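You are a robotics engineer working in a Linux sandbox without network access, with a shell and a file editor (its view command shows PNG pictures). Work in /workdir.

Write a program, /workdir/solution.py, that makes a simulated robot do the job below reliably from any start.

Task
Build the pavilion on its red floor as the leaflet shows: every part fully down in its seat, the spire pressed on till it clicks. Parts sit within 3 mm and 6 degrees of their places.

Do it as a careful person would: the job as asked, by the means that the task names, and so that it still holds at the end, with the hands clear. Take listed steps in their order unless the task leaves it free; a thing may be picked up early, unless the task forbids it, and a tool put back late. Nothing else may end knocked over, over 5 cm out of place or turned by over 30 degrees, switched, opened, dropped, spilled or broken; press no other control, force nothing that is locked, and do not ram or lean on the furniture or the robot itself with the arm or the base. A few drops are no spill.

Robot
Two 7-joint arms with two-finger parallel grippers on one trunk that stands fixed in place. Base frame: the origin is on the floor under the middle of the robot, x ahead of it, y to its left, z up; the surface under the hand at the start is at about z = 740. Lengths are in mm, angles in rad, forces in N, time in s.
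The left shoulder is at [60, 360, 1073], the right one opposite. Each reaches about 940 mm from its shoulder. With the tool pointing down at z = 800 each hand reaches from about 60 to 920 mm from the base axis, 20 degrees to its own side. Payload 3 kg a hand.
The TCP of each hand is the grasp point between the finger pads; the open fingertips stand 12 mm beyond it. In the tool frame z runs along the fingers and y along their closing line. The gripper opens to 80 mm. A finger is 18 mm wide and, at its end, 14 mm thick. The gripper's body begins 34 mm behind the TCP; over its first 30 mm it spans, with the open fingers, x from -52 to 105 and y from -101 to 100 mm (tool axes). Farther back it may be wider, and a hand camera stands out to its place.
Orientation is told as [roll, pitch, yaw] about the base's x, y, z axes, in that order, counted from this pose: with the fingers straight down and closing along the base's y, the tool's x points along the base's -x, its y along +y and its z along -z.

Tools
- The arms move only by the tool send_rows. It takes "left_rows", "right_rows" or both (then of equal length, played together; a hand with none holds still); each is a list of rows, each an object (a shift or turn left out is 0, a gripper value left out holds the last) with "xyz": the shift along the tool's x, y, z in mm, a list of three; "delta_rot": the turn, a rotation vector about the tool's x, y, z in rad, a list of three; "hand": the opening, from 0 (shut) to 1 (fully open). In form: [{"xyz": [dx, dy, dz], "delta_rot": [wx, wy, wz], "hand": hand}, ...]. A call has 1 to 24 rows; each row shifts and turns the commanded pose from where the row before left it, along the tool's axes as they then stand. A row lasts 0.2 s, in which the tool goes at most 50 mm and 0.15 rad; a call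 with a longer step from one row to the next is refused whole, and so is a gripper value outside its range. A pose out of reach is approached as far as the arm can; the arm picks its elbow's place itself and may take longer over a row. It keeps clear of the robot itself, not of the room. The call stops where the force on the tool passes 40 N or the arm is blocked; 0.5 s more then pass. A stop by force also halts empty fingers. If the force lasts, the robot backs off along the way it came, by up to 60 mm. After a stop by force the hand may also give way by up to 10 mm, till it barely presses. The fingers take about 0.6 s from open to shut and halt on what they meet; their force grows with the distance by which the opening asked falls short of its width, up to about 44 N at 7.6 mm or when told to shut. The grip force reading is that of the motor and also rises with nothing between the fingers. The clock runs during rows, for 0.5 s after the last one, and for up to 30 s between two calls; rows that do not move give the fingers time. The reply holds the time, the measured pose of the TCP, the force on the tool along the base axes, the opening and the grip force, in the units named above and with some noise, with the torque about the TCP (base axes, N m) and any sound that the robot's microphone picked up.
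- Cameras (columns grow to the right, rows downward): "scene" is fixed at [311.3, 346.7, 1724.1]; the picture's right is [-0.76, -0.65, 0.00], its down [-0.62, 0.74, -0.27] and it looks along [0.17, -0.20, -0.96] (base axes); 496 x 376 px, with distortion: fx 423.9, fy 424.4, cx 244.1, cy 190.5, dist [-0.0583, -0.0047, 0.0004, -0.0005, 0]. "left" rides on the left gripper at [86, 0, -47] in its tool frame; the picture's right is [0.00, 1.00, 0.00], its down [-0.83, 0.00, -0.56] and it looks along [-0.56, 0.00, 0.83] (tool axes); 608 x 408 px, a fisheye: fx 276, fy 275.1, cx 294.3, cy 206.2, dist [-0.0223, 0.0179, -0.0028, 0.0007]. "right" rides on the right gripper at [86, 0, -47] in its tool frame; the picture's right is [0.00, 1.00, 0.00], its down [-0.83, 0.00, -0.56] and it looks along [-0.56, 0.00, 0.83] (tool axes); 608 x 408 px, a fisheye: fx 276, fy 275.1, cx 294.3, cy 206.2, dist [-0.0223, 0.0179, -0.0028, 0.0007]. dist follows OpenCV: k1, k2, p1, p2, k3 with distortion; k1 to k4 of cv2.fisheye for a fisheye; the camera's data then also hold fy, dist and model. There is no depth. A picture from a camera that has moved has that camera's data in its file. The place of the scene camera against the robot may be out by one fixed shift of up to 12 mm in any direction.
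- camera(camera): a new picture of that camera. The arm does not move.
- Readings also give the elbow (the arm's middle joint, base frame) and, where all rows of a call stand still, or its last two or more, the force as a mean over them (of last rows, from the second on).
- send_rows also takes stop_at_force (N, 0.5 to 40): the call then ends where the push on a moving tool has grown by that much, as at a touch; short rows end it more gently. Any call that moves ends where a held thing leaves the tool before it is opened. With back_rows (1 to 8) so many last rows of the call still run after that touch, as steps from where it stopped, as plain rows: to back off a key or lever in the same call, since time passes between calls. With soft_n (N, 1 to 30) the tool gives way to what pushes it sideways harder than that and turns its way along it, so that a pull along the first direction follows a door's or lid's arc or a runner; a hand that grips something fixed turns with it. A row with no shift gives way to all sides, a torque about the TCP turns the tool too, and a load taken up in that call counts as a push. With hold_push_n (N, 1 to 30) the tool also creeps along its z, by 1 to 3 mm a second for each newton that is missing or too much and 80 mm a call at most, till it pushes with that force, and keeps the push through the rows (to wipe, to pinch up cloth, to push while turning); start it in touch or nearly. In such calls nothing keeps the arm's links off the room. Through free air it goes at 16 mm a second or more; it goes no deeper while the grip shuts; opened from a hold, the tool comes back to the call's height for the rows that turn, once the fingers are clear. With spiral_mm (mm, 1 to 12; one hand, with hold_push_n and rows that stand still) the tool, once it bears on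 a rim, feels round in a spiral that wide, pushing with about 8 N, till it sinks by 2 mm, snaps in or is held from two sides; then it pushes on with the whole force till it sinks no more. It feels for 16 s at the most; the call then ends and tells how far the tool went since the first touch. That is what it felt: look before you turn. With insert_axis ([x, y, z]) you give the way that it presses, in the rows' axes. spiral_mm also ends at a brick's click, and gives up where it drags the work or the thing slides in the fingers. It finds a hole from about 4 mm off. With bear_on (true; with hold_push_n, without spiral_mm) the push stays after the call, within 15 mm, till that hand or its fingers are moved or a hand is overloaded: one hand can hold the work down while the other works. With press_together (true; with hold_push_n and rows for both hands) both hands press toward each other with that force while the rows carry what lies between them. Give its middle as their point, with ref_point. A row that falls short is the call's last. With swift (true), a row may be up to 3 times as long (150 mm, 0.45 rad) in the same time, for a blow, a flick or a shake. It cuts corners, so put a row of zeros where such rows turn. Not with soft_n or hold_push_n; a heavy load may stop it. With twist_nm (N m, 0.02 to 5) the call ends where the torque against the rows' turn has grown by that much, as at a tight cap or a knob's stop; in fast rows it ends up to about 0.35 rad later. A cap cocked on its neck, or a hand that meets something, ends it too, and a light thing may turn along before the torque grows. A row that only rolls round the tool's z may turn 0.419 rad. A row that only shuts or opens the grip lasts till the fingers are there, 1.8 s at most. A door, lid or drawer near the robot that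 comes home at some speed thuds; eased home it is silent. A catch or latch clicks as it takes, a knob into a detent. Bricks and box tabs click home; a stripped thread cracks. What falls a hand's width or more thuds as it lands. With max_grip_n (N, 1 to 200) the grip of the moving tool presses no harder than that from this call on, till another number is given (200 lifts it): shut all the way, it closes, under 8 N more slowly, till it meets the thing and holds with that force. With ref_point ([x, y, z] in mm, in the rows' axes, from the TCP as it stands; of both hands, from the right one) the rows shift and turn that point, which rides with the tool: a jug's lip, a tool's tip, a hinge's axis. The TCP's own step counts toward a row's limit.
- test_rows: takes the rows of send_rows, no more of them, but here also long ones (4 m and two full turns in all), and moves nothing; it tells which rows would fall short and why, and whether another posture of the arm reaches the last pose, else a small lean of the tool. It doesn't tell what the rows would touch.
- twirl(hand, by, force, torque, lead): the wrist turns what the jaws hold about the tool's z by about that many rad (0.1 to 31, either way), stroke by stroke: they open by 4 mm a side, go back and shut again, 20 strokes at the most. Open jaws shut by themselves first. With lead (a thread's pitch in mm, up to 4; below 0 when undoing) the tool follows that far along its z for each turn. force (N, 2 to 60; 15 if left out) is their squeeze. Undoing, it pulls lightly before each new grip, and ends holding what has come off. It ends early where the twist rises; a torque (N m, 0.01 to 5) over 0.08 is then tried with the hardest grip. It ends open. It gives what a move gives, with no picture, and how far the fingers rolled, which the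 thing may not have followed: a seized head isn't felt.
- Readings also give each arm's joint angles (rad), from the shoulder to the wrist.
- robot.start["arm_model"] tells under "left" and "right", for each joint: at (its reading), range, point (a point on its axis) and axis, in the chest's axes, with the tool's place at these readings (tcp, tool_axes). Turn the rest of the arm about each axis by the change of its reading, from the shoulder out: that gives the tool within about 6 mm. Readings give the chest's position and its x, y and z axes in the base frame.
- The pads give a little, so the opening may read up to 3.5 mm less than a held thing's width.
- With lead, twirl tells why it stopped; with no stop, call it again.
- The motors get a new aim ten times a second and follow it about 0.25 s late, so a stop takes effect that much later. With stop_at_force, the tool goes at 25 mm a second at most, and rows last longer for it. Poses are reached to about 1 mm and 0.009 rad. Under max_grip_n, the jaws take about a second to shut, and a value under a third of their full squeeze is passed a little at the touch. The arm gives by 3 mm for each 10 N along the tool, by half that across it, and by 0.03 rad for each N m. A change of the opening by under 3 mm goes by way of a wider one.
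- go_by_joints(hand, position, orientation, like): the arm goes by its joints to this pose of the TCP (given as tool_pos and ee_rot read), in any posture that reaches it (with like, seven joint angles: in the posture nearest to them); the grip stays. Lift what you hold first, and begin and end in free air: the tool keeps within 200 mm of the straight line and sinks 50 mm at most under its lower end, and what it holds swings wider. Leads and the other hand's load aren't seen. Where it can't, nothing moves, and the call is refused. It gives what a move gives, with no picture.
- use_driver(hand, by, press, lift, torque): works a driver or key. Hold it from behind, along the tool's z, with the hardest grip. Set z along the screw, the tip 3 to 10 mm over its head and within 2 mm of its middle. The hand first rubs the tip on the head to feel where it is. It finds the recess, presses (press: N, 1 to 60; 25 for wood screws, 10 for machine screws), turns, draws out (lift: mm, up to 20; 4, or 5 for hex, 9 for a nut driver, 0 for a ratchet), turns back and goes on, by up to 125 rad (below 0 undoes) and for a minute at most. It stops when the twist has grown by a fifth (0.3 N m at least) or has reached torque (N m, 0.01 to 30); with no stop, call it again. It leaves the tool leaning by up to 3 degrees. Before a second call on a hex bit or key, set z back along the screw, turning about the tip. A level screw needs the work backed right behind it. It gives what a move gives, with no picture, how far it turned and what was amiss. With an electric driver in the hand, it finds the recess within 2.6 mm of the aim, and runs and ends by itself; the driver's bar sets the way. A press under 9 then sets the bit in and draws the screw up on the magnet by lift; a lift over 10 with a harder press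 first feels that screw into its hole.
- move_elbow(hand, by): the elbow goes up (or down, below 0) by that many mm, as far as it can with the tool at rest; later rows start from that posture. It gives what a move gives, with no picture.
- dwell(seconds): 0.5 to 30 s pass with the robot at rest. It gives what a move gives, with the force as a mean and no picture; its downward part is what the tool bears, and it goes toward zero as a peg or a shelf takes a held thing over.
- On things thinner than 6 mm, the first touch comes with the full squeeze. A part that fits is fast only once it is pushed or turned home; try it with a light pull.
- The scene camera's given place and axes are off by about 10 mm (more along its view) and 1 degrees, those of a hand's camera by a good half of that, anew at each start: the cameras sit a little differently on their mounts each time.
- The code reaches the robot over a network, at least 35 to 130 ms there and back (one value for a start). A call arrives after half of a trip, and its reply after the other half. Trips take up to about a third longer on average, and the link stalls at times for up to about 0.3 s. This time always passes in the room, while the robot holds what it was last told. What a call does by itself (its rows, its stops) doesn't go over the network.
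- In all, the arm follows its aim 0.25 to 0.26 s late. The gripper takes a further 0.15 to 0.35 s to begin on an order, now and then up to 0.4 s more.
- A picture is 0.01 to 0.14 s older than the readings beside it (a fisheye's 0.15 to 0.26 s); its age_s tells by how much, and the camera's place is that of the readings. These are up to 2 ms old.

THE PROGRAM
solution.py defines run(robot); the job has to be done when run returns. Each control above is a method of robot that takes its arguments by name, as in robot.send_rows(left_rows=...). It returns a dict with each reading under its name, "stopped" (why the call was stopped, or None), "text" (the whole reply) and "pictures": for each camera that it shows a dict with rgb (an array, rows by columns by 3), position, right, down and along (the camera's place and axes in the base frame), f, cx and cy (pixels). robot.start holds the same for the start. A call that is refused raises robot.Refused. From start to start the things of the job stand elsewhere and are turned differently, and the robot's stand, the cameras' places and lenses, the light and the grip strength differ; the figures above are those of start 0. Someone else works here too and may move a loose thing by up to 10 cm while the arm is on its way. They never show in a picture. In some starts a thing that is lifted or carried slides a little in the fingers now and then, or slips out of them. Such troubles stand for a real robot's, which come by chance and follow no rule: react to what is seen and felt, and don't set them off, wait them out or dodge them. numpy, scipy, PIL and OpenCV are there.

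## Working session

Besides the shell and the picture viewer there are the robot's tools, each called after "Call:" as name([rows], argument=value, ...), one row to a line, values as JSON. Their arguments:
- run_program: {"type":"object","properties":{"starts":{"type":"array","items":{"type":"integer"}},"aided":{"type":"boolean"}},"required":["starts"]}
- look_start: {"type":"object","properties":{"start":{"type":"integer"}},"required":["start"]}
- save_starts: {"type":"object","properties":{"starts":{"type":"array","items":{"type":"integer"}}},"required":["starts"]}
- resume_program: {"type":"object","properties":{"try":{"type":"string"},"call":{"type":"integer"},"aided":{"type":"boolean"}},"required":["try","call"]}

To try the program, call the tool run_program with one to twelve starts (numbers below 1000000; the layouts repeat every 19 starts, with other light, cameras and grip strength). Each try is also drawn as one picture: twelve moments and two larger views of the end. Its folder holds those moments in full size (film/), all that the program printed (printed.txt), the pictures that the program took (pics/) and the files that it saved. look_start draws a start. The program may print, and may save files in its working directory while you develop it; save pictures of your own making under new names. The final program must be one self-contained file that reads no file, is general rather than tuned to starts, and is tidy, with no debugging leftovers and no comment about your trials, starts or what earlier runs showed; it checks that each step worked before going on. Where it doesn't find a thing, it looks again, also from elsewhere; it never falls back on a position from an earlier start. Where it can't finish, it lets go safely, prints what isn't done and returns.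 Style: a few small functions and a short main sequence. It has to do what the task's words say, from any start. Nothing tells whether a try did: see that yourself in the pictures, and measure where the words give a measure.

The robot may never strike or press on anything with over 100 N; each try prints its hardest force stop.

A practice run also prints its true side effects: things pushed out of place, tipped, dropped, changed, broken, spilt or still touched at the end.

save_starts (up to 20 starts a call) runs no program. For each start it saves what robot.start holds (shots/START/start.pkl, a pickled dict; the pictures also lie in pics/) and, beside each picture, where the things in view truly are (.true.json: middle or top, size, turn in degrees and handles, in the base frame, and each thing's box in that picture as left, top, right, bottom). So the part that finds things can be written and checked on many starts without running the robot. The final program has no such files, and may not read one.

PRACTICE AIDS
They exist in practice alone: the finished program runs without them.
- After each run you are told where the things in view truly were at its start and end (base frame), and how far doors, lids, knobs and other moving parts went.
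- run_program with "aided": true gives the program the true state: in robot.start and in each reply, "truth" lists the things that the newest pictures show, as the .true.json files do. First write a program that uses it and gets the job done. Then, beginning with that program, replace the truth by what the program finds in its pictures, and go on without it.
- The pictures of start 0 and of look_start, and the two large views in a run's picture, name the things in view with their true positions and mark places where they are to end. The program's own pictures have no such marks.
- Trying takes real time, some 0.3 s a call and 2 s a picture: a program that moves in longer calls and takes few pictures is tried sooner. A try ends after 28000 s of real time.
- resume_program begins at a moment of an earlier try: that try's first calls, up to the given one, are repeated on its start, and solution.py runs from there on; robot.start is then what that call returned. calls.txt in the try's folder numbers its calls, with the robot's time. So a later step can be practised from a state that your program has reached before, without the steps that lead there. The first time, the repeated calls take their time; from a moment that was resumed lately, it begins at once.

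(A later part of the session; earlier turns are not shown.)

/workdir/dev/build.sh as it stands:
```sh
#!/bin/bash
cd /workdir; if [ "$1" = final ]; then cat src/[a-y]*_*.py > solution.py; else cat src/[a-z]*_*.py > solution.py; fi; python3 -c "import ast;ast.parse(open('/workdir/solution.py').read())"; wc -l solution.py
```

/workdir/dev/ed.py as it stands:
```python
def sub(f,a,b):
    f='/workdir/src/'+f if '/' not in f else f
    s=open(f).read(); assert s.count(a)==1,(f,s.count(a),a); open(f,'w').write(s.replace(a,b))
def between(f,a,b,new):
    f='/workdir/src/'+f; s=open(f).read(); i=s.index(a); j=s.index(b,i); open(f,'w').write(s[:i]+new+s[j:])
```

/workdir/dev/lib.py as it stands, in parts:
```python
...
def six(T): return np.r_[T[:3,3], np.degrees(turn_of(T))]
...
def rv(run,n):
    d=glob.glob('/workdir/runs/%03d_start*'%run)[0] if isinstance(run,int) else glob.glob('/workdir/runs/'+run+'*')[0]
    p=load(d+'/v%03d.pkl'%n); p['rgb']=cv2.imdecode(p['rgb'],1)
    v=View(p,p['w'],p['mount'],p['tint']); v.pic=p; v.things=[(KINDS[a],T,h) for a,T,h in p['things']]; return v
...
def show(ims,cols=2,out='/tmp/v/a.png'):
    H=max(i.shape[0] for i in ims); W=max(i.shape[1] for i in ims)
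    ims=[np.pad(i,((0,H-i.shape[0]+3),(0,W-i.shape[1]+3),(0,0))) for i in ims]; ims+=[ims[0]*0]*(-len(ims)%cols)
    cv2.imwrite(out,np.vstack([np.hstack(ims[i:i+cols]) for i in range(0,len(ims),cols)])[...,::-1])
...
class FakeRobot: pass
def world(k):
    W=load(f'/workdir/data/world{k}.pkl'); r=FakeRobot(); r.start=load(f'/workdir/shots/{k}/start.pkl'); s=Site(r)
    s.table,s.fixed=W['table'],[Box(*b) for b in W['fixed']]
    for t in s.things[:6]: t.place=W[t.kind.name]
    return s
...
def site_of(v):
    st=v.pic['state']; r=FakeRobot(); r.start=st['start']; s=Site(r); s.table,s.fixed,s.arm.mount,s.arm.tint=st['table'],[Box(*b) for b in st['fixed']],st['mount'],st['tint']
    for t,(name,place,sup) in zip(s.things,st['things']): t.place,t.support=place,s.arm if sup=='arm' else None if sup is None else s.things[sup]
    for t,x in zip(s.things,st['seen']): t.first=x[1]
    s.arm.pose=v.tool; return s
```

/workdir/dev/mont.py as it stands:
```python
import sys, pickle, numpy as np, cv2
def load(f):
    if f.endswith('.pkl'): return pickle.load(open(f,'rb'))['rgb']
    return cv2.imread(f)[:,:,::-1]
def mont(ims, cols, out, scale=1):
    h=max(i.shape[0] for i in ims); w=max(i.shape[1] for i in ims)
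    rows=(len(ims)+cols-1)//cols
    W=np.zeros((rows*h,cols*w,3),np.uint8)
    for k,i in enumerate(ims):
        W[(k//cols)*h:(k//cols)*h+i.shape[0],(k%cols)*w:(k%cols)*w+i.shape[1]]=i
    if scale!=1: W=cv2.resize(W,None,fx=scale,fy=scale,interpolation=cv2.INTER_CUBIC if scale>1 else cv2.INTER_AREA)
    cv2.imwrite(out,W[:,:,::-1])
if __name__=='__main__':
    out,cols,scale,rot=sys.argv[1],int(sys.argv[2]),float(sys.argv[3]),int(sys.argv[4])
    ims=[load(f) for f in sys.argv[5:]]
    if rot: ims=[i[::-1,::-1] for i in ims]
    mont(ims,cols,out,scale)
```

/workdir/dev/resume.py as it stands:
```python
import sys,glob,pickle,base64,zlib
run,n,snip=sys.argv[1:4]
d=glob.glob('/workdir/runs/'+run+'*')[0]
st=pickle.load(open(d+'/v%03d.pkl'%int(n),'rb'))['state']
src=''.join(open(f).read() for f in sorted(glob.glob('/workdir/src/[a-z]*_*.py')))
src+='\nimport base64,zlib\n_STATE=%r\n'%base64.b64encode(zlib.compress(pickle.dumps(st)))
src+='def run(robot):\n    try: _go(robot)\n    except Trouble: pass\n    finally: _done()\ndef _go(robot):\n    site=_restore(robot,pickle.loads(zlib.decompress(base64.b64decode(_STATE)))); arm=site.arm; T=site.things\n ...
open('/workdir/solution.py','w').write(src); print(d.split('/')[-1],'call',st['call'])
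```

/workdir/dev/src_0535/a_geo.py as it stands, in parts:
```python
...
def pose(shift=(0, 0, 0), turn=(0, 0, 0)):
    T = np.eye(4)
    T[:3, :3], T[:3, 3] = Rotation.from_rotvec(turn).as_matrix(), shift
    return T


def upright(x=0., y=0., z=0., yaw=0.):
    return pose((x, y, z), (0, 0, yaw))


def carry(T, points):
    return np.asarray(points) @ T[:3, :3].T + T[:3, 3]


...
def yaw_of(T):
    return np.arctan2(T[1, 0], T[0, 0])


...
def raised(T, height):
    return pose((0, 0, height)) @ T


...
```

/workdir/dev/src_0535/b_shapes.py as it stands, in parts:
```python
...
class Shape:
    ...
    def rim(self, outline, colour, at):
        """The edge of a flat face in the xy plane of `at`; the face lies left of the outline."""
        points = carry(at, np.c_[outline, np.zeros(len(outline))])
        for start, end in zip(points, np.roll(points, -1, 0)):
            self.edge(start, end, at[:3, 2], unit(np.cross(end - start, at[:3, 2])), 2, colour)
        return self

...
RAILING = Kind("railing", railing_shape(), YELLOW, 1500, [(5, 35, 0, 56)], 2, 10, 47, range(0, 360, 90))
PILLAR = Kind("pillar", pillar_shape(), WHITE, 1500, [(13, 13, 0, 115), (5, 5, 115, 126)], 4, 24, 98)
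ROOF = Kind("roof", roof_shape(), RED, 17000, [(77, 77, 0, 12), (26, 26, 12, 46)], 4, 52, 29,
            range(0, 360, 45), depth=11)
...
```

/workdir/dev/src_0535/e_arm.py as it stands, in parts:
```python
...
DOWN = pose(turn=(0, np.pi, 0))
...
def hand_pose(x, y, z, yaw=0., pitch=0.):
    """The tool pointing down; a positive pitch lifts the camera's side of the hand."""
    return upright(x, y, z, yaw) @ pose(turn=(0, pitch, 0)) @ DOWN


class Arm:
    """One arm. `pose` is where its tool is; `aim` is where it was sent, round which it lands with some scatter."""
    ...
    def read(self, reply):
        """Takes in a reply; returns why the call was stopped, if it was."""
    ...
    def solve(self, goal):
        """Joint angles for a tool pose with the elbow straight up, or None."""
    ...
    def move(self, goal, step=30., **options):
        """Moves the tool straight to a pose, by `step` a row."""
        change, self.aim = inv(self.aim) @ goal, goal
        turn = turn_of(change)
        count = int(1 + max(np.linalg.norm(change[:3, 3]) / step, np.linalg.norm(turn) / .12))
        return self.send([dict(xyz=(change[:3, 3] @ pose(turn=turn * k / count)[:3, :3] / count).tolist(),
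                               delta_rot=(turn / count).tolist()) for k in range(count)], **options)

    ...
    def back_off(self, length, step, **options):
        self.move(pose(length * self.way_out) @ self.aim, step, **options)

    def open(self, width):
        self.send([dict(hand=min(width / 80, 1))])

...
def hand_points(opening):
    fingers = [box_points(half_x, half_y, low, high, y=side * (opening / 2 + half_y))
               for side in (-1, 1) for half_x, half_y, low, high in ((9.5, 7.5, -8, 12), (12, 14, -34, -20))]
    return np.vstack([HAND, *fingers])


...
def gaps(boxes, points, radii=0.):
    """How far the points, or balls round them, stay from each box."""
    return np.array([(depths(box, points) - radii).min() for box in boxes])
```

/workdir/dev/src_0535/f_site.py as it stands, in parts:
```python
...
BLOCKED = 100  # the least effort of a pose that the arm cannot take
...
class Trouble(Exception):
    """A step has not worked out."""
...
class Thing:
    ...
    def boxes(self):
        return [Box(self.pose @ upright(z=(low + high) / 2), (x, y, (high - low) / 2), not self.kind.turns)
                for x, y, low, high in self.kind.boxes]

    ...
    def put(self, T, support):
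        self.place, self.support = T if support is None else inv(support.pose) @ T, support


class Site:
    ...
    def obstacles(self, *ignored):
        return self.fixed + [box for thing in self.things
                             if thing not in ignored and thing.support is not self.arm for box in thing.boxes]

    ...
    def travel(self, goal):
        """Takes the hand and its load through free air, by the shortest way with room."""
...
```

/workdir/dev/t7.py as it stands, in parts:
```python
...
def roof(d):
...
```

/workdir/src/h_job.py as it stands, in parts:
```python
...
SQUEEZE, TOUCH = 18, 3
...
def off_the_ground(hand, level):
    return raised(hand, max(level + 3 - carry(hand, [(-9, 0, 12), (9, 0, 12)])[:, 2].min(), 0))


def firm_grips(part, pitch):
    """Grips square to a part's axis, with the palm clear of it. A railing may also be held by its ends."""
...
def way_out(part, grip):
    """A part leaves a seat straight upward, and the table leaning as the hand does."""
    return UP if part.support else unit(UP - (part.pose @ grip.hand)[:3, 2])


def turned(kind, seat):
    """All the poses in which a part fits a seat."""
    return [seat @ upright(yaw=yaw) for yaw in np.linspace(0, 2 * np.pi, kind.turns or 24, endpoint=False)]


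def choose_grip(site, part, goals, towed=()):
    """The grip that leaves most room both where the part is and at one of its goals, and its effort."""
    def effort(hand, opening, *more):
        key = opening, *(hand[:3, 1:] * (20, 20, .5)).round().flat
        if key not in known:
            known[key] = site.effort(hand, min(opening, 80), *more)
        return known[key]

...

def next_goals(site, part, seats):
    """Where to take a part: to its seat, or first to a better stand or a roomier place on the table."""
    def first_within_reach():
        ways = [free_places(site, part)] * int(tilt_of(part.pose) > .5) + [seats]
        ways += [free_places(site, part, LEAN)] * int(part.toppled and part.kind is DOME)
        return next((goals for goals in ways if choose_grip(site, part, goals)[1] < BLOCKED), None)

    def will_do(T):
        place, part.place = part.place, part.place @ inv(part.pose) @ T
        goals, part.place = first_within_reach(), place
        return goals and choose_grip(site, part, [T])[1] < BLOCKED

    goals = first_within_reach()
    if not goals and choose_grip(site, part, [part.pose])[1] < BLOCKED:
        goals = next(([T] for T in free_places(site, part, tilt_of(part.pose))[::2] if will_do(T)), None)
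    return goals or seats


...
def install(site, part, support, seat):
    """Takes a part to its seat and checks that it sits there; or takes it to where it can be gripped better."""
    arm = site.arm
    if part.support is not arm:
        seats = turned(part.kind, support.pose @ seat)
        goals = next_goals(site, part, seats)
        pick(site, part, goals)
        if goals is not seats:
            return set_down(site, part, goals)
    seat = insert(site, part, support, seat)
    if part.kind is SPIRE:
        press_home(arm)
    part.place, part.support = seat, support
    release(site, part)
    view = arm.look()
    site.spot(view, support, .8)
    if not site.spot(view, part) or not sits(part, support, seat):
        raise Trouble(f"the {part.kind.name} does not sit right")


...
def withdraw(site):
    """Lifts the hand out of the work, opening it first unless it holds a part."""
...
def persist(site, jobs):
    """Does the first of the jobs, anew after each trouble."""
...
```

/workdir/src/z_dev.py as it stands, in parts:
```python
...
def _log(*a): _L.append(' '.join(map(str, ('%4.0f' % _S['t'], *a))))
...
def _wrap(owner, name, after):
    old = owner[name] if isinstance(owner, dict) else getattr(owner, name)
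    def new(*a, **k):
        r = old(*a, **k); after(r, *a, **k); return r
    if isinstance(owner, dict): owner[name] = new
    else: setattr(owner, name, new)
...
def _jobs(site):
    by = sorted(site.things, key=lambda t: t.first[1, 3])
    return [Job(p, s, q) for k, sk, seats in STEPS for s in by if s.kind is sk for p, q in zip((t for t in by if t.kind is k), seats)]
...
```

View /tmp/v/a.png

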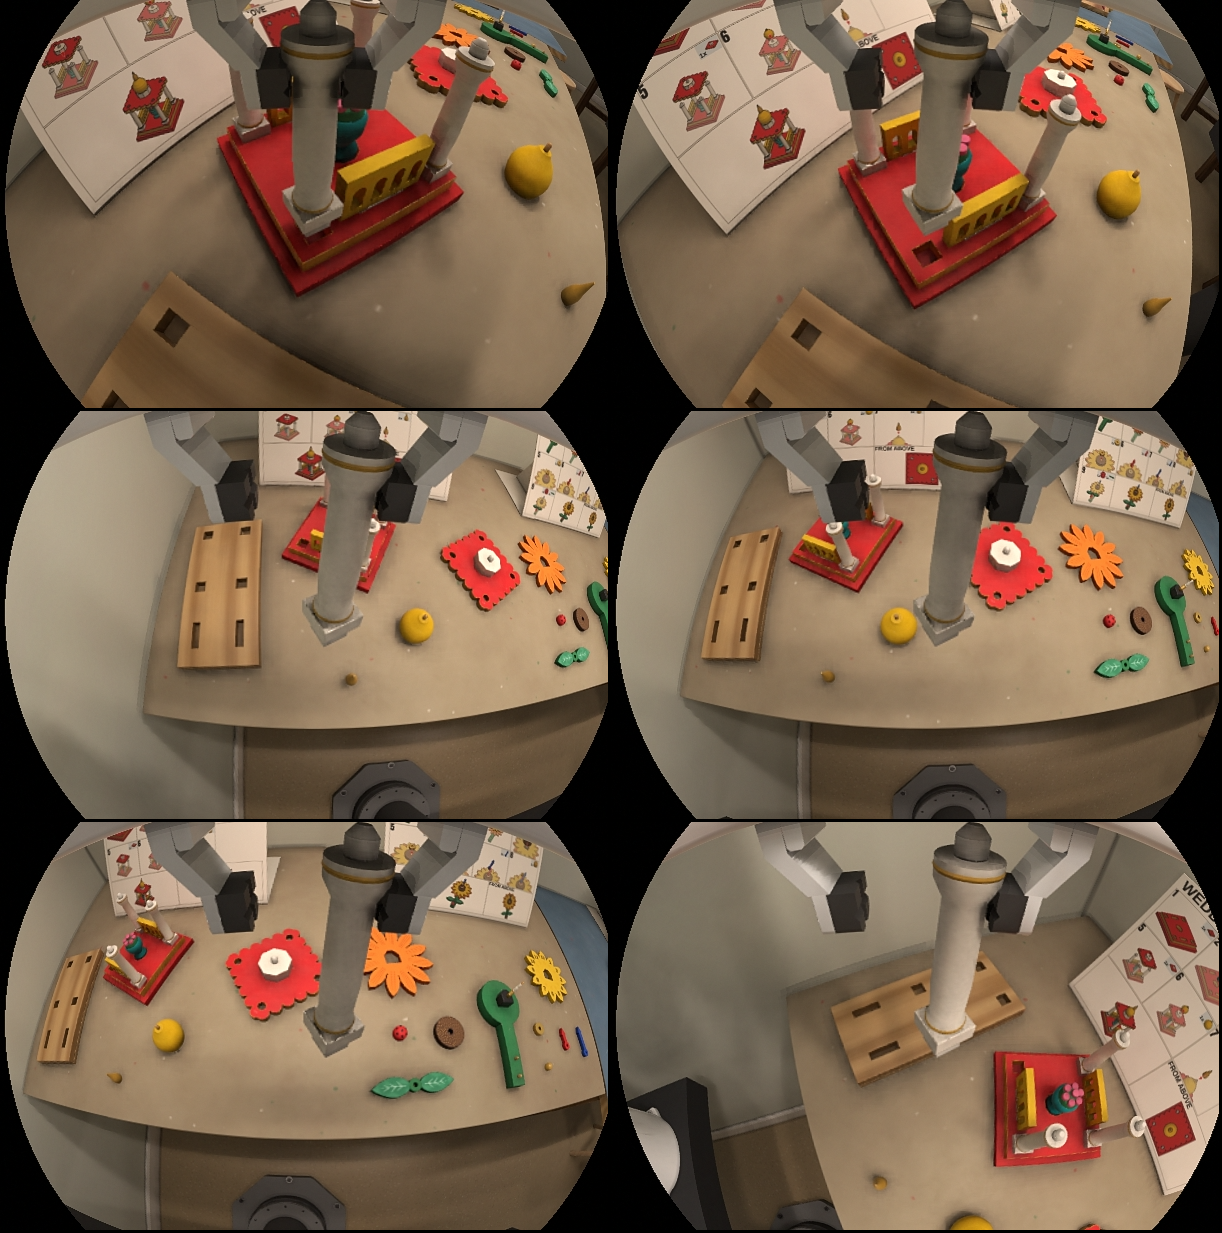

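```bash
cd /workdir; n=$(grep -n "does not sit right" runs/036_start137/log.txt | head -1 | cut -d: -f1); sed -n "$((n-24)),$((n+1))p" runs/036_start137/log.txt | grep -v swing | cut -c1-150; grep -E "SEEK|GRIP|SET DOWN|TROUBLE|find floor" runs/036_start137/log.txt | cut -c1-150 | tail -32;  grep -E "SEEK|GRIP|SET DOWN|TROUBLE|find floor" runs/036_start129/log.txt | cut -c1-150 | tail -18
```

```text
 307   closed 17.5 [-0.6  0.4 -0.2]
 307   v56 spot pillar 0.91 d [ 0.1 -0.4  0.   0.   0.   0.4] [814.  389.9 748. ]
 310   v57 held pillar SLID [1.3 2.3 2.4] [-0.9  0.3 -0. ]
 317   v58 held pillar
 317   v58 spot floor 0.91 d [ 0.1 -0.4  0.   0.   0.  -0. ] [705.4 194.6 740. ]
 317   misfit 0.14 35.4 0.004 [-0.1  0. ]
 320   v59 held pillar
 320   v59 spot floor 0.88 d [0.  0.3 0.  0.  0.  0. ] [705.4 194.9 740. ]
 320   misfit 0.47 11.0 0.003 [-0.3  0.4]
 323   v60 held pillar
 323   v60 spot floor 0.76 d [-0.  -0.6  0.   0.   0.   0.3] [705.4 194.3 740. ]
 323   misfit 1.09 0.9 0.003 [ 0.6 -0.9]
 326   PROBE F [-0.9  2.4  3.9] [ 0.1 -0.1 -1.5]
 327   v61 held pillar
 327   v61 spot floor 0.72 d [-0.3  0.4  0.   0.   0.  -0.3] [705.1 194.7 740. ]
 327   misfit 0.61 -0.6 0.003 [-0.1  0.6]
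 330   PROBE F [-1.1  0.2 -0.8] [-0.5 -0.1 -0.3]
 333   REPLY the force on the tool changed by a [] F [-0.7 -0.9  0.9] w 17.3
 333   misfit 0.65 0.7 0.003 [ 0.2 -0.6]
 336   v62 spot floor 0.78 d [-3.7  1.7  0.   0.   0.  -1.8] [701.4 196.3 740. ]
 336   v62 spot pillar 0.16 d [3.  4.5 0.  0.  0.  2.2] [666.5 138.5 753. ]
 336 TROUBLE the pillar does not sit right
 198 GRIP railing 1.6 at [611.5 437.9 748. ] tilt 0 h [ 0.  0. 47.] 10 True yaw,pitch [ 6.9 -0.   0. ]
 239 GRIP pillar 0.1 at [704.6 376.6 748. ] tilt 0 h [-0.  0. 98.] 24 True yaw,pitch [51.9 -0.   0. ]
 285 GRIP pillar 0.1 at [813.8 389.8 748. ] tilt 0 h [-0.  0. 98.] 24 True yaw,pitch [-128.1   -0.     0. ]
 336 TROUBLE the pillar does not sit right
 373 find floor True [701.5 196.1 740.0|0.0 0.0 98.8]
 530 TROUBLE the pillar is not to be found
 561 find floor True [701.6 196.3 740.0|0.0 0.0 98.9]
 602 SEEK pillar [744.4 170.9 790.7] tilt 110
 602 GRIP pillar 6.6 at [744.4 170.9 790.7] tilt 110 h [ 0. -0. 70.] 24 True yaw,pitch [-148.7   -6.8   -8.2]
 668 SET DOWN [ 563.3 -138.3  789.8]
 692 find floor True [701.6 196.2 740.0|0.0 0.0 98.8]
 731 SEEK pillar [ 544.1 -123.3  759.2] tilt 94
 731 GRIP pillar 4.9 at [ 544.1 -123.3  759.2] tilt 94 h [-1.7  1.7 69.8] 24 True yaw,pitch [-159.   -13.6    0.6]
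 802 SET DOWN [569.  140.7 740. ]
 824 find floor True [701.6 196.1 740.0|0.0 0.0 98.8]
 857 SEEK pillar [568.6 140.7 740. ] tilt 0
 857 GRIP pillar 0.0 at [568.6 140.7 740. ] tilt 0 h [ 0. -0. 98.] 24 True yaw,pitch [52.  0.  0.]
 916 GRIP pillar 0.1 at [696.2 448.1 748. ] tilt 0 h [ 0.  0. 98.] 24 True yaw,pitch [66.9 -0.   0. ]
 967 GRIP pillar 0.1 at [805.4 461.3 748. ] tilt 0 h [ 0.  0. 98.] 24 True yaw,pitch [66.9 -0.   0. ]
1046 TROUBLE the pillar does not go into its seat
1067 find floor True [700.4 196.1 740.0|0.0 0.0 98.8]
1125 TROUBLE the pillar does not go into its seat
1149 find floor True [699.4 196.7 740.0|0.0 0.0 99.1]
1166 SET DOWN [ 613.4 -106.7  740. ]
1166 GRIP pillar 0.0 at [ 613.4 -106.7  740. ] tilt 0 h [-0.  0. 98.] 24 True yaw,pitch [-127.5   -0.     0. ]
1214 GRIP roof 0.7 at [772.1 -31.7 740. ] tilt 0 h [ 0.  0. 29.] 52 True yaw,pitch [138.7  11.5   0. ]
1228 TROUBLE the roof is not where it was
1257 find floor True [699.0 196.1 740.0|0.0 0.0 99.2]
1281 SEEK roof [716.  -95.1 740. ] tilt 0
1281 GRIP roof 0.1 at [716.  -95.1 740. ] tilt 0 h [ 0.  0. 29.] 52 True yaw,pitch [-133.5    0.     0. ]
1332 GRIP dome 0.6 at [ 594.1 -196.4  740. ] tilt 0 h [ 1.1  1.1 22.2] 54 True yaw,pitch [45.4 34.4 -0. ]
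1379 GRIP spire 0.9 at [631.7 -16.3 740. ] tilt 0 h [ 0.  -0.  15.5] 18 True yaw,pitch [60. -0.  0.]
 460 TROUBLE the pillar does not sit right
 515 find floor False [716.4 250.0 740.0|0.0 0.0 154.6]
 552 find floor False [716.4 250.0 740.0|0.0 0.0 154.6]
 725 TROUBLE the pillar is not to be found
 750 find floor True [688.9 272.0 740.0|0.0 0.0 140.8]
 879 SEEK pillar [579.3 195.3 753.2] tilt 91
 879 GRIP pillar 6.5 at [579.3 195.3 753.2] tilt 91 h [-3.2  0.  70. ] 24 True yaw,pitch [-42.7   1.   -0.6]
 948 SET DOWN [506.8 193.7 740. ]
 970 find floor True [689.0 272.0 740.0|0.0 0.0 140.8]
1012 SEEK pillar [507.9 193.9 740. ] tilt 0
1012 GRIP pillar 0.0 at [507.9 193.9 740. ] tilt 0 h [ 0.  0. 98.] 24 True yaw,pitch [63.4 -0.   0. ]
1077 GRIP roof 0.1 at [672.4 -34.4 740. ] tilt 0 h [ 0. -0. 29.] 52 True yaw,pitch [-59.9  -0.    0. ]
1108 TROUBLE the arm was stopped on its way
1131 find floor True [689.1 271.8 740.0|0.0 0.0 140.5]
1162 SEEK roof [672.4 -34.3 740. ] tilt 0
1162 GRIP roof 0.1 at [672.4 -34.3 740. ] tilt 0 h [ 0. -0. 29.] 52 True yaw,pitch [30.2 -0.   0. ]
1215 GRIP dome 0.6 at [546.6 140.8 740. ] tilt 0 h [-1.1 -1.1 22.2] 54 True yaw,pitch [-135.1   34.4   -0. ]
1261 GRIP spire 1.5 at [468.8 246.3 740. ] tilt 0 h [ 0.  0. 17.] 18 True yaw,pitch [ 0.  11.5  0. ]
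```

```bash
cd /workdir; cat > /tmp/s.py <<'EOF'
exec(open('/workdir/dev/lib.py').read())
ims=[]
for r,ns in (('036_start129',(76,77,81,83)),('036_start137',(56,57,62,64))):
  for n in ns:
    v=rv(r,n); im=v.pic['rgb'][::-1,::-1][0:130,245:405]; im=(255*(im/255.)**.6).astype(np.uint8); ims.append(cv2.resize(im,None,fx=2.4,fy=2.4,interpolation=cv2.INTER_CUBIC))
show(ims,4)
EOF
python /tmp/s.py
```

```text
(no output)
```

View /tmp/v/a.png

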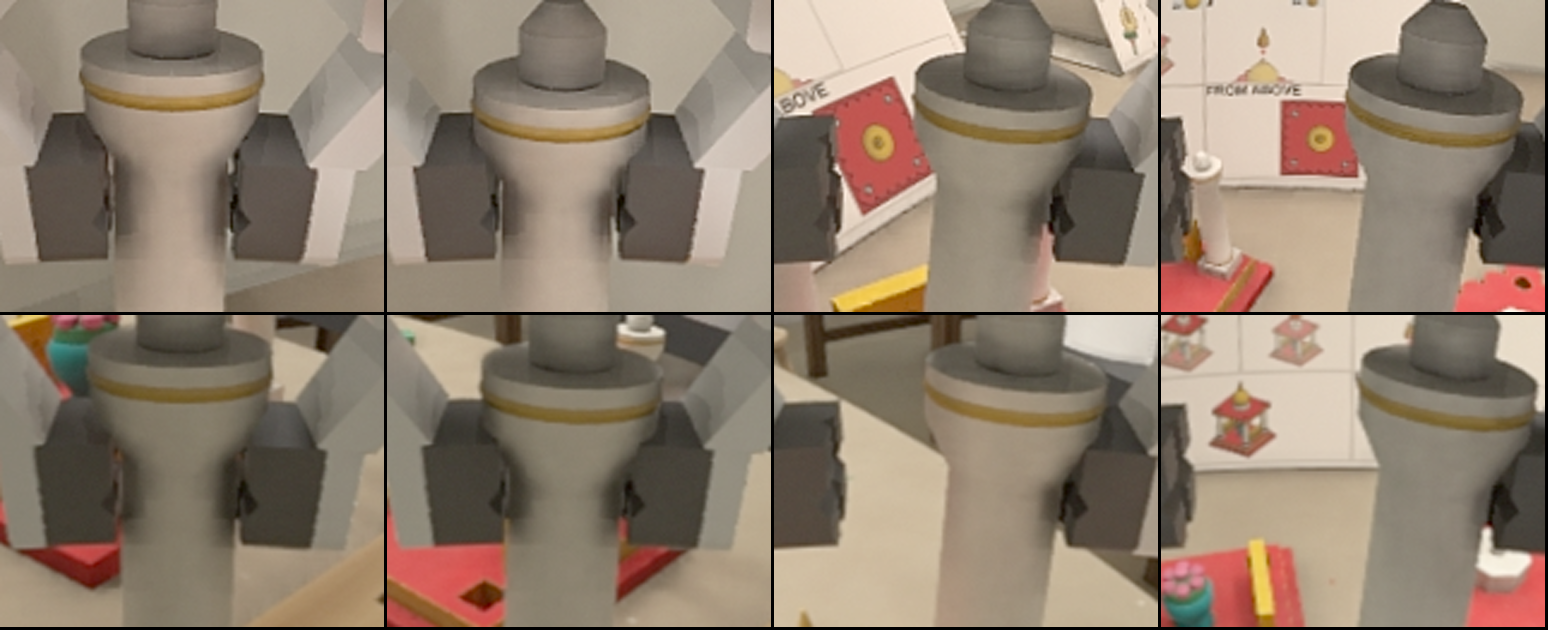

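```bash
cd /workdir; grep -E "SEEK" runs/036_start131/log.txt | head -2; ls runs/036_start131/v*.pkl | tail -1; cat > /tmp/s.py <<'EOF'
exec(open('/workdir/dev/lib.py').read())
v=rv('036_start131',len(glob.glob('/workdir/runs/036_start131/v*.pkl'))); s=site_of(v); roof=s.things[3]
roof.place=upright(896,-59,s.table,np.radians(-173))
m=v.pic['state']['start']['arm_model']['left']; print(np.array(m['range']).T); print(s.arm.pivots)
for b in s.fixed: print(b.pose[:3,3],np.degrees(yaw_of(b.pose)),b.half)
r=FakeRobot(); r.start=v.pic['state']['start']; right=Arm(r,'right')
for pitch in np.arange(-6,7)/5:
  for g in firm_grips(roof,pitch):
    H=roof.pose@g.hand; gap=gaps(s.obstacles(roof),carry(H,hand_points(72))).min(); own=gaps(roof.boxes[:1],carry(H,hand_points(72))).min()
    out=[]
    for arm in (s.arm,right):
      for lim in (.62,.3):
        arm.limits[0,3]=lim; q=arm.solve(H); q2=arm.solve(pose(100*way_out(roof,g))@H); out.append(None if q is None else (round(float(q[3]),2), q2 is not None))
    if any(out): print(pitch,np.degrees(Rotation.from_matrix((H @ DOWN)[:3, :3]).as_euler('xyz'))[2].round(),gap.round(),own.round(),out)
EOF
python /tmp/s.py
```

```text
 472 SEEK roof [895.2 -58.1 740. ] tilt 0
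 535 SEEK roof [895.1 -58.2 740. ] tilt 0
runs/036_start131/v118.pkl
[[-2.86 -1.73 -2.86  0.1  -2.86 -0.58 -3.65]
 [ 2.86  1.73  2.86  3.04  2.86  3.12  2.08]]
[[  59.9  359.9 1073.1]
 [  59.9  359.9 1073.1]
 [-121.6  328.8 1329.9]
 [ -55.8  341.8 1378. ]
 [ 322.5  412.1 1299.1]
 [ 322.5  412.1 1299.1]
 [ 409.   428.  1192.1]]
[  0.   0. 237.] 0.0 (2000, 2000, 500)
[ 670. 1100.  740.] 89.99999999999999 (500, 2000, 2000)
[ 999.99 -552.11  846.7 ] 1.4323944878270591 (40, 230, 165)
[1010.07  262.    846.7 ] 0.0 (40, 230, 165)
```

```bash
cd /workdir; cat > /tmp/s.py <<'EOF'
exec(open('/workdir/dev/lib.py').read())
for k in range(19):
    s=world(k); print(k,' '.join('%s %.0f/%.0f'%(t.kind.name,np.hypot(*(t.pose[:2,3]-(60,360))),np.hypot(*(t.pose[:2,3]-(60,-360)))) for t in s.things[2:6]), s.things[3].pose[:2,3].round(), 'stands x %.0f'%(s.fixed[2].pose[0,3]-40))
EOF
python /tmp/s.py; grep -l "not where it was" runs/*/log.txt | while read f; do echo $f $(grep -B12 -m1 "not where it was" $f | grep GRIP | cut -c1-50) $(grep -A200 -m1 "not where it was" $f | grep -m1 SEEK); done | cut -c1-170; ls -d runs/* | wc -l
```

```text
0 urn 612/709 roof 490/513 dome 595/415 spire 656/585 [409.  16.] stands x 808
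1 urn 412/738 roof 806/778 dome 583/647 spire 636/621 [765. -31.] stands x 910
2 urn 459/639 roof 743/761 dome 565/573 spire 576/661 [720.  19.] stands x 907
3 urn 548/578 roof 767/700 dome 521/776 spire 546/694 [696. -68.] stands x 910
4 urn 554/714 roof 813/784 dome 771/559 spire 685/667 [772. -32.] stands x 961
5 urn 725/546 roof 805/753 dome 646/620 spire 488/673 [749. -56.] stands x 958
6 urn 388/775 roof 786/763 dome 491/612 spire 639/636 [745. -24.] stands x 910
7 urn 371/712 roof 581/639 dome 449/540 spire 447/751 [551.  49.] stands x 859
8 urn 350/769 roof 759/751 dome 525/548 spire 614/735 [724.  -8.] stands x 856
9 urn 764/986 roof 745/762 dome 607/630 spire 630/508 [722.  18.] stands x 958
10 urn 480/560 roof 676/588 dome 384/725 spire 714/770 [576. -77.] stands x 859
11 urn 615/355 roof 635/584 dome 604/754 spire 499/416 [550. -43.] stands x 802
12 urn 560/521 roof 771/700 dome 438/547 spire 404/652 [698. -72.] stands x 805
13 urn 421/501 roof 597/518 dome 386/618 spire 682/645 [483. -61.] stands x 808
14 urn 758/509 roof 631/615 dome 489/772 spire 759/593 [569. -14.] stands x 907
15 urn 497/758 roof 728/693 dome 533/698 spire 424/731 [672. -34.] stands x 910
16 urn 696/485 roof 733/692 dome 473/754 spire 625/530 [674. -41.] stands x 910
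17 urn 576/598 roof 838/804 dome 460/734 spire 724/697 [797. -39.] stands x 961
18 urn 587/365 roof 750/665 dome 579/488 spire 478/545 [665. -83.] stands x 805
runs/026_start58/log.txt 221 GRIP urn 4.1 at [472.2 228.1 754.3] tilt 86 h 290 SEEK urn [471.9 227.7 754.2] tilt 86
runs/026_start63/log.txt 432 GRIP roof 0.1 at [745.6 -24.6 740. ] tilt 0 h
runs/026_start69/log.txt 493 GRIP dome 0.6 at [391.7 75.9 740. ] tilt 0 h 542 SEEK dome [340.2 112.2 740. ] tilt 0
runs/028_start59/log.txt 240 GRIP pillar 0.1 at [593.7 441.4 748. ] tilt 0
runs/029_start59/log.txt 367 GRIP roof 0.1 at [720.2 18.8 740. ] tilt 0 h 465 SEEK roof [747.8 -33.7 740. ] tilt 0
runs/029_start80/log.txt 597 GRIP roof 0.1 at [701.6 -24.3 740. ] tilt 0 h 743 SEEK roof [694.2 -20.9 758.3] tilt 15
runs/029_start82/log.txt 460 GRIP roof 0.1 at [745.4 -24.7 740. ] tilt 0 h 521 SEEK roof [701.8 -91.6 740. ] tilt 0
runs/029_start84/log.txt
runs/031_start94/log.txt 444 GRIP roof 0.1 at [665.9 -83.8 740. ] tilt 0 h 513 SEEK roof [ 751. -129.3 740. ] tilt 0
runs/032_start104/log.txt 521 GRIP roof 0.1 at [722.9 18.1 740. ] tilt 0 h 594 SEEK roof [780.6 -11.2 740. ] tilt 0
runs/034_start139/log.txt 532 GRIP roof 0.1 at [745.3 -24.3 740. ] tilt 0 h 602 SEEK roof [698.3 -53. 740. ] tilt 0
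runs/036_start131/log.txt 406 GRIP roof 1.3 at [797.8 -38.1 740. ] tilt 0 h 472 SEEK roof [895.2 -58.1 740. ] tilt 0
runs/036_start137/log.txt 1214 GRIP roof 0.7 at [772.1 -31.7 740. ] tilt 0 h 1281 SEEK roof [716. -95.1 740. ] tilt 0
143
```

```bash
cd /workdir; cat > /tmp/e.py <<'EOF'
exec(open('/workdir/dev/ed.py').read())
sub('h_job.py','''def next_goals(site, part, seats):''','''def draw_closer(site, part):
    """Draws the roof toward the robot, with the fingertips pressed on its rim."""
    arm, boxes = site.arm, site.obstacles(part)
    inward = np.arctan2(*(arm.pivots[0] - part.pose[:3, 3])[1::-1])
    for length, veer, pitch in product((100, 60, 30), (0, -.5, .5), (.4, .6, .8)):
        way = upright(yaw=inward + veer)[:3, 0]
        hand = off_the_ground(hand_pose(*part.pose[:3, 3] + 64 * way, inward, pitch), site.table + 12)
        if gaps(boxes[1:], part.points + length * way).min() > 10 and all(
                site.effort(pose(share * length * way) @ hand, 0, boxes) < BLOCKED for share in (0, .5, 1)):
            break
    else:
        raise Trouble(f"the {part.kind.name} is out of reach")
    arm.open(0)
    site.travel(raised(hand, 40))
    arm.move(raised(hand, -10), 3, stop_at_force=TOUCH)
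    arm.move(raised(arm.aim, -1.5))
    arm.move(pose(length * way) @ arm.aim, 4, stop_at_force=20)
    part.put(pose(length * way) @ part.pose, None)
    arm.back_off(40, 10)


def next_goals(site, part, seats):''')
sub('h_job.py','''    if part.support is not arm:
        seats = turned(part.kind, support.pose @ seat)
''','''    if part.support is not arm:
        if part.kind is ROOF and choose_grip(site, part, [part.pose])[1] >= BLOCKED:
            return draw_closer(site, part)
        seats = turned(part.kind, support.pose @ seat)
''')
sub('b_shapes.py','4, 24, 98)','4, 24, 105)')
EOF
python /tmp/e.py; grep -n "SEEK" runs/036_start131/log.txt | head -1; awk '$1>=455 && $1<=500' runs/036_start131/log.txt | cut -c1-120; cat > /tmp/snip.py <<'EOF'
J=_jobs(site); roof=T[3]
_wrap(Arm,'move',lambda r,a,g,*x,**k:_log('  move',g[:3,3],a.pose[:3,3],'F',a.force))
persist(site, J[7:])
withdraw(site)
EOF
```

```text
219: 472 SEEK roof [895.2 -58.1 740. ] tilt 0
 466   swing [ 777.5  175.6 1013.1] err 0.3
 472   swing [ 823.2  168.7 1021.9] err 0.7
 472    toppled_fits [81, 82] ('0.62', '[876.4 182.7 866.3|-164.3 32.7 57.1]')
 472    standing_fits [81, 82] ('0.09', '[886.4 173.2 740.0|0.0 0.0 48.1]')
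 472 SEEK roof [895.2 -58.1 740. ] tilt 0
 472 GRIP roof 102.3 at [895.2 -58.1 740. ] tilt 0 h [-0.  0. 29.] 52 True yaw,pitch [-37.9  11.5   0. ]
 472 TROUBLE the hand has no room for the roof
 496   swing [ 480.  300. 1080.] err 0.8
 500   swing [ 480.  100. 1080.] err 1.2
```

```bash
cd /workdir; python dev/resume.py 036_start131 83 /tmp/snip.py
```

```text
036_start131 call 250
```

Call:
resume_program(try="036_start131", call=250)

```text
start 131: the program ran to its end; ended at 879 s after 99 calls; force stops 0; side effects: none; picture: runs/037_start131/film.png
truly, at the start (base frame, mm): pavilion floor middle [672.0, 247.0, 754.0], turned -158.0 degrees; foam pillar middle [680.0, 486.0, 811.0], turned -82.0 degrees; foam pillar middle [690.0, 415.0, 811.0], turned -82.0 degrees; foam pillar middle [788.0, 502.0, 811.0], turned -82.0 degrees; foam pillar middle [799.0, 431.0, 811.0], turned -82.0 degrees; foam railing middle [596.0, 474.0, 776.0], turned -82.0 degrees; foam railing middle [606.0, 403.0, 776.0], turned -82.0 degrees; flower urn middle [524.0, 18.0, 776.0], turned 176.0 degrees; pavilion roof middle [798.0, -38.0, 763.0], turned -164.0 degrees; onion dome middle [501.0, 228.0, 770.0], turned -157.0 degrees; spire middle [673.0, -26.0, 758.0], turned 117.0 degrees; foam ladybird middle [607.0, -235.0, 749.0], turned -90.0 degrees; leaf pair middle [522.0, -250.0, 746.0], turned -96.0 degrees; seed disc middle [607.0, -325.0, 746.0], turned -90.0 degrees; large petal ring middle [752.0, -240.0, 745.0], turned -82.0 degrees; drying block middle [685.0, 451.0, 751.0], turned -82.0 degrees
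truly, at the end (base frame, mm): pavilion floor middle [672.0, 248.0, 754.0], turned -158.0 degrees; foam pillar middle [644.0, 180.0, 816.0], turned -68.0 degrees; foam pillar middle [700.0, 316.0, 816.0], turned -68.0 degrees; foam pillar middle [740.0, 219.0, 816.0], turned -68.0 degrees; foam pillar middle [605.0, 276.0, 816.0], turned -67.0 degrees; foam railing middle [720.0, 268.0, 781.0], turned -158.0 degrees; foam railing middle [624.0, 228.0, 781.0], turned -158.0 degrees; flower urn middle [672.0, 248.0, 789.0], turned 171.0 degrees; pavilion roof middle [896.0, -59.0, 763.0], turned -173.0 degrees; onion dome middle [501.0, 228.0, 770.0], turned -157.0 degrees; spire middle [673.0, -26.0, 758.0], turned 117.0 degrees; leaflet middle [1005.0, 273.0, 873.0], turned -90.0 degrees; drying block middle [685.0, 451.0, 751.0], turned -82.0 degrees
Trouble: the roof is out of reach
Trouble: the roof is out of reach
Trouble: the roof is out of reach
Trouble: the roof is out of reach
Trouble: the roof is out of reach
Trouble: the roof is out of reach
Trouble: the roof is out of reach
Trouble: the roof is out of reach
END 878.0 349
```

```bash
cd /workdir; dev/build.sh; cat > /tmp/s.py <<'EOF'
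exec(open('/workdir/dev/lib.py').read())
v=rv('036_start131',83); site=site_of(v); part=site.things[3]; print(six(part.pose))
arm, boxes = site.arm, site.obstacles(part)
inward = np.arctan2(*(arm.pivots[0] - part.pose[:3, 3])[1::-1])
for veer, pitch in product((0, -.5, .5), (.4, .6, .8, 1.0)):
    way = upright(yaw=inward + veer)[:3, 0]
    hand = off_the_ground(hand_pose(*part.pose[:3, 3] + 64 * way, inward, pitch), site.table + 12)
    q=arm.solve(hand); q2=arm.solve(raised(hand,100))
    print(veer,pitch,hand[:3,3],np.hypot(*(hand[:2,3]-(60,360))).round(),gaps(boxes[1:], part.points + 100 * way).min().round(),[round(float(site.effort(pose(s*100*way)@hand,0,boxes)),1) for s in (0,.5,1)],q,q2 is not None)
# furthest reach by pitch
for lim in (.62,.5):
  arm.limits[0,3]=lim
  for pitch in (0,.2,.4,.6,.8,1.):
    for r in range(900,700,-5):
        T=hand_pose(60-r*np.cos(inward),360-r*np.sin(inward),769,inward,pitch); q=arm.solve(T)
        if q is not None: print(lim,pitch,r,q); break
EOF
python /tmp/s.py
```

```text
1625 solution.py
[895.21 -58.11 740.     0.     0.     7.07]
0 0.4 [837.98 -29.47 769.56] 870.0 30.0 [1000.0, 0.1, 0.2] None True
0 0.6 [837.98 -29.47 769.99] 870.0 30.0 [0.1, 1000.0, 1000.0] [ 0.46  1.35  0.    0.88 -0.    0.31 -3.14] True
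0 0.8 [837.98 -29.47 769.82] 870.0 30.0 [1000.0, 1000.0, 1000.0] None False
0 1.0 [837.98 -29.47 769.06] 870.0 30.0 [1000.0, 1000.0, 156.1] None False
-0.5 0.4 [858.72  -5.54 769.56] 878.0 -3.0 [1000.0, 0.4, 330.8] None False
-0.5 0.6 [858.72  -5.54 769.99] 878.0 -3.0 [0.1, 1000.0, 1000.0] [ 0.43  1.42  0.    0.75  0.05  0.38 -3.22] True
-0.5 0.8 [858.72  -5.54 769.82] 878.0 -3.0 [1000.0, 1000.0, 108.5] None False
-0.5 1.0 [858.72  -5.54 769.06] 878.0 -3.0 [1000.0, 153.8, 189.2] None False
0.5 0.4 [831.26 -60.42 769.56] 878.0 32.0 [1000.0, 0.1, 0.5] None False
0.5 0.6 [831.26 -60.42 769.99] 878.0 32.0 [0.1, 1000.0, 130.3] [ 0.5   1.42  0.    0.75 -0.05  0.38 -3.06] True
0.5 0.8 [831.26 -60.42 769.82] 878.0 32.0 [1000.0, 1000.0, 167.0] None False
0.5 1.0 [831.26 -60.42 769.06] 878.0 32.0 [1000.0, 1000.0, 158.6] None False
0.62 0 795 [ 0.46  1.31  0.    0.72 -0.    1.11 -3.14]
0.62 0.2 830 [ 0.46  1.33  0.    0.74 -0.    0.87 -3.14]
0.62 0.4 860 [ 0.46  1.39  0.    0.72 -0.    0.64 -3.14]
0.62 0.6 880 [ 0.46  1.44  0.    0.71 -0.    0.39 -3.14]
0.5 0 800 [ 0.46  1.4   0.    0.56 -0.    1.18 -3.14]
0.5 0.2 835 [ 0.46  1.4   0.    0.62 -0.    0.92 -3.14]
0.5 0.4 865 [ 0.46  1.47  0.    0.56 -0.    0.71 -3.14]
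0.5 0.6 885 [ 0.46  1.54  0.    0.52 -0.    0.48 -3.14]
```

```bash
cd /workdir; cat > /tmp/e.py <<'EOF'
exec(open('/workdir/dev/ed.py').read())
between('h_job.py','def draw_closer','def next_goals','''def draw_closer(site, part):
    """Draws the roof toward the robot, with the fingertips pressed on its rim."""
    arm, boxes = site.arm, site.obstacles(part)
    inward = np.arctan2(*(arm.pivots[0] - part.pose[:3, 3])[1::-1])
    for length, veer, pitch in product((100, 60, 30), (0, -.5, .5), (.3, .45, .6)):
        way = upright(yaw=inward + veer)[:3, 0]
        hands = [off_the_ground(hand_pose(*part.pose[:3, 3] + (64 + gone) * way, inward, pitch - gone / 300),
                                site.table + 12) for gone in (0, length / 2, length)]
        if gaps(boxes[1:], part.points + length * way).min() > 10 and all(
                site.effort(hand, 0, boxes) < BLOCKED for hand in hands):
            break
    else:
        raise Trouble(f"the {part.kind.name} is out of reach")
    arm.open(0)
    site.travel(raised(hands[0], 40))
    arm.move(raised(hands[0], -10), 3, stop_at_force=TOUCH)
    arm.move(raised(hands[-1], arm.aim[2, 3] - hands[0][2, 3] - 1.5), 4, stop_at_force=20)
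    part.put(pose(length * way) @ part.pose, None)
    arm.back_off(40, 10)


''')
EOF
python /tmp/e.py; python dev/resume.py 036_start131 83 /tmp/snip.py
```

```text
036_start131 call 250
```

Call:
resume_program(try="036_start131", call=250)

```text
start 131: the program ran to its end; ended at 626 s after 48 calls; force stops 0; side effects: none; picture: runs/038_start131/film.png
truly, at the start (base frame, mm): pavilion floor middle [672.0, 247.0, 754.0], turned -158.0 degrees; foam pillar middle [680.0, 486.0, 811.0], turned -82.0 degrees; foam pillar middle [690.0, 415.0, 811.0], turned -82.0 degrees; foam pillar middle [788.0, 502.0, 811.0], turned -82.0 degrees; foam pillar middle [799.0, 431.0, 811.0], turned -82.0 degrees; foam railing middle [596.0, 474.0, 776.0], turned -82.0 degrees; foam railing middle [606.0, 403.0, 776.0], turned -82.0 degrees; flower urn middle [524.0, 18.0, 776.0], turned 176.0 degrees; pavilion roof middle [798.0, -38.0, 763.0], turned -164.0 degrees; onion dome middle [501.0, 228.0, 770.0], turned -157.0 degrees; spire middle [673.0, -26.0, 758.0], turned 117.0 degrees; foam ladybird middle [607.0, -235.0, 749.0], turned -90.0 degrees; leaf pair middle [522.0, -250.0, 746.0], turned -96.0 degrees; seed disc middle [607.0, -325.0, 746.0], turned -90.0 degrees; large petal ring middle [752.0, -240.0, 745.0], turned -82.0 degrees; drying block middle [685.0, 451.0, 751.0], turned -82.0 degrees
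truly, at the end (base frame, mm): pavilion floor middle [672.0, 248.0, 754.0], turned -158.0 degrees; foam pillar middle [644.0, 180.0, 816.0], turned -68.0 degrees; foam pillar middle [700.0, 316.0, 816.0], turned -68.0 degrees; foam pillar middle [740.0, 219.0, 816.0], turned -68.0 degrees; foam pillar middle [605.0, 276.0, 816.0], turned -67.0 degrees; foam railing middle [720.0, 268.0, 781.0], turned -158.0 degrees; foam railing middle [624.0, 228.0, 781.0], turned -158.0 degrees; flower urn middle [672.0, 248.0, 789.0], turned 171.0 degrees; pavilion roof middle [673.0, 248.0, 891.0], turned -158.0 degrees; onion dome middle [501.0, 228.0, 770.0], turned -157.0 degrees; spire middle [673.0, -26.0, 758.0], turned 117.0 degrees; drying block middle [685.0, 451.0, 751.0], turned -82.0 degrees; leaflet middle [1005.0, 273.0, 873.0], turned -90.0 degrees
END 626.3 298
```

```bash
cd /workdir; dev/build.sh; grep -v swing runs/038_start131/log.txt | cut -c1-150 | head -30
```

```text
1625 solution.py
 514   REPLY the force on the tool changed by a [] F [-1.2 -0.3  0.5] w 0.0
 514   move [838.  -29.5 760. ] [837.9 -29.4 767.1] F [-1.2 -0.3  0.5]
 520   move [748.6  15.3 764.6] [748.3  15.  766.1] F [ 0.6 -0.2  3.6]
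 522   move [748.6  15.3 804.6] [748.1  15.1 804.6] F [-0.1 -0.2 -0.5]
 531   move [ 748.6   15.3 1000.5] [748.2  15.8 999.6] F [-0.1 -0.4  1. ]
 550 find floor True [672.0 248.1 740.0|0.0 0.0 22.3]
 550 find block True [685.1 451.3 740.0|0.0 0.0 -81.6]
 550 find dome True [500.7 228.1 740.0|0.0 0.0 0.0]
 550 find spire True [672.6 -25.8 740.0|0.0 0.0 0.0]
 550   spots [[763.0, -4.0, 775.0], [817.0, -84.0, 751.0], [877.0, 44.0, 749.0], [659.0, -12.0, 872.0]]
 568    toppled_fits [5]
 568    standing_fits [5] ('0.98', '[817.8 -20.1 740.0|0.0 0.0 7.8]')
 568 SEEK roof [817.8 -20.1 740. ] tilt 0
 568 GRIP roof 1.3 at [817.8 -20.1 740. ] tilt 0 h [ 0.   0.  29.6] 52 True yaw,pitch [-172.2   22.9    0. ]
 586   v6 spot roof 0.97 d [-0.6 -0.4  0.   0.   0.   0.1] [817.2 -20.5 740. ]
 589   move [809.6 -21.5 807.2] [808.7 -20.7 806.7] F [ 0.3  0.6 -0.3]
 589   v7 spot roof 0.94 d [ 0.1  0.2  0.   0.   0.  -0. ] [817.3 -20.3 740. ]
 592   move [817.3 -20.3 769.6] [817.3 -20.  769.3] F [ 0.1 -0.7  0.1]
 592   v8 spot roof 0.95 d [-0.2  0.   0.   0.   0.  -0. ] [817.1 -20.3 740. ]
 594   move [817.1 -20.3 769.6] [817.3 -19.9 769.3] F [-1.1 -0.9  0.7]
 597   closed 51.7 [-0.1 -0.1 -0.6]
 597   v9 spot roof 0.96 d [-0.1  0.7  0.   0.   0.   0. ] [817.  -19.6 740. ]
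 599   move [813.1 -20.7 789.1] [813.6 -20.8 788.9] F [-0.1 -0.2  0. ]
 600   move [805.2 -21.8 828.3] [805.7 -21.6 828. ] F [-0.5  0.   0.2]
 600   v10 held roof
 608   v11 held roof
 608   misfit 0.54 34.0 0.003 [ 0.2 -0.5]
 612   move [672.  247.9 923.2] [672.  247.8 923.7] F [-0.2  0.7 -0.3]
 612   v12 held roof
 612   misfit 0.13 11.3 0.003 [ 0.  -0.1]
```

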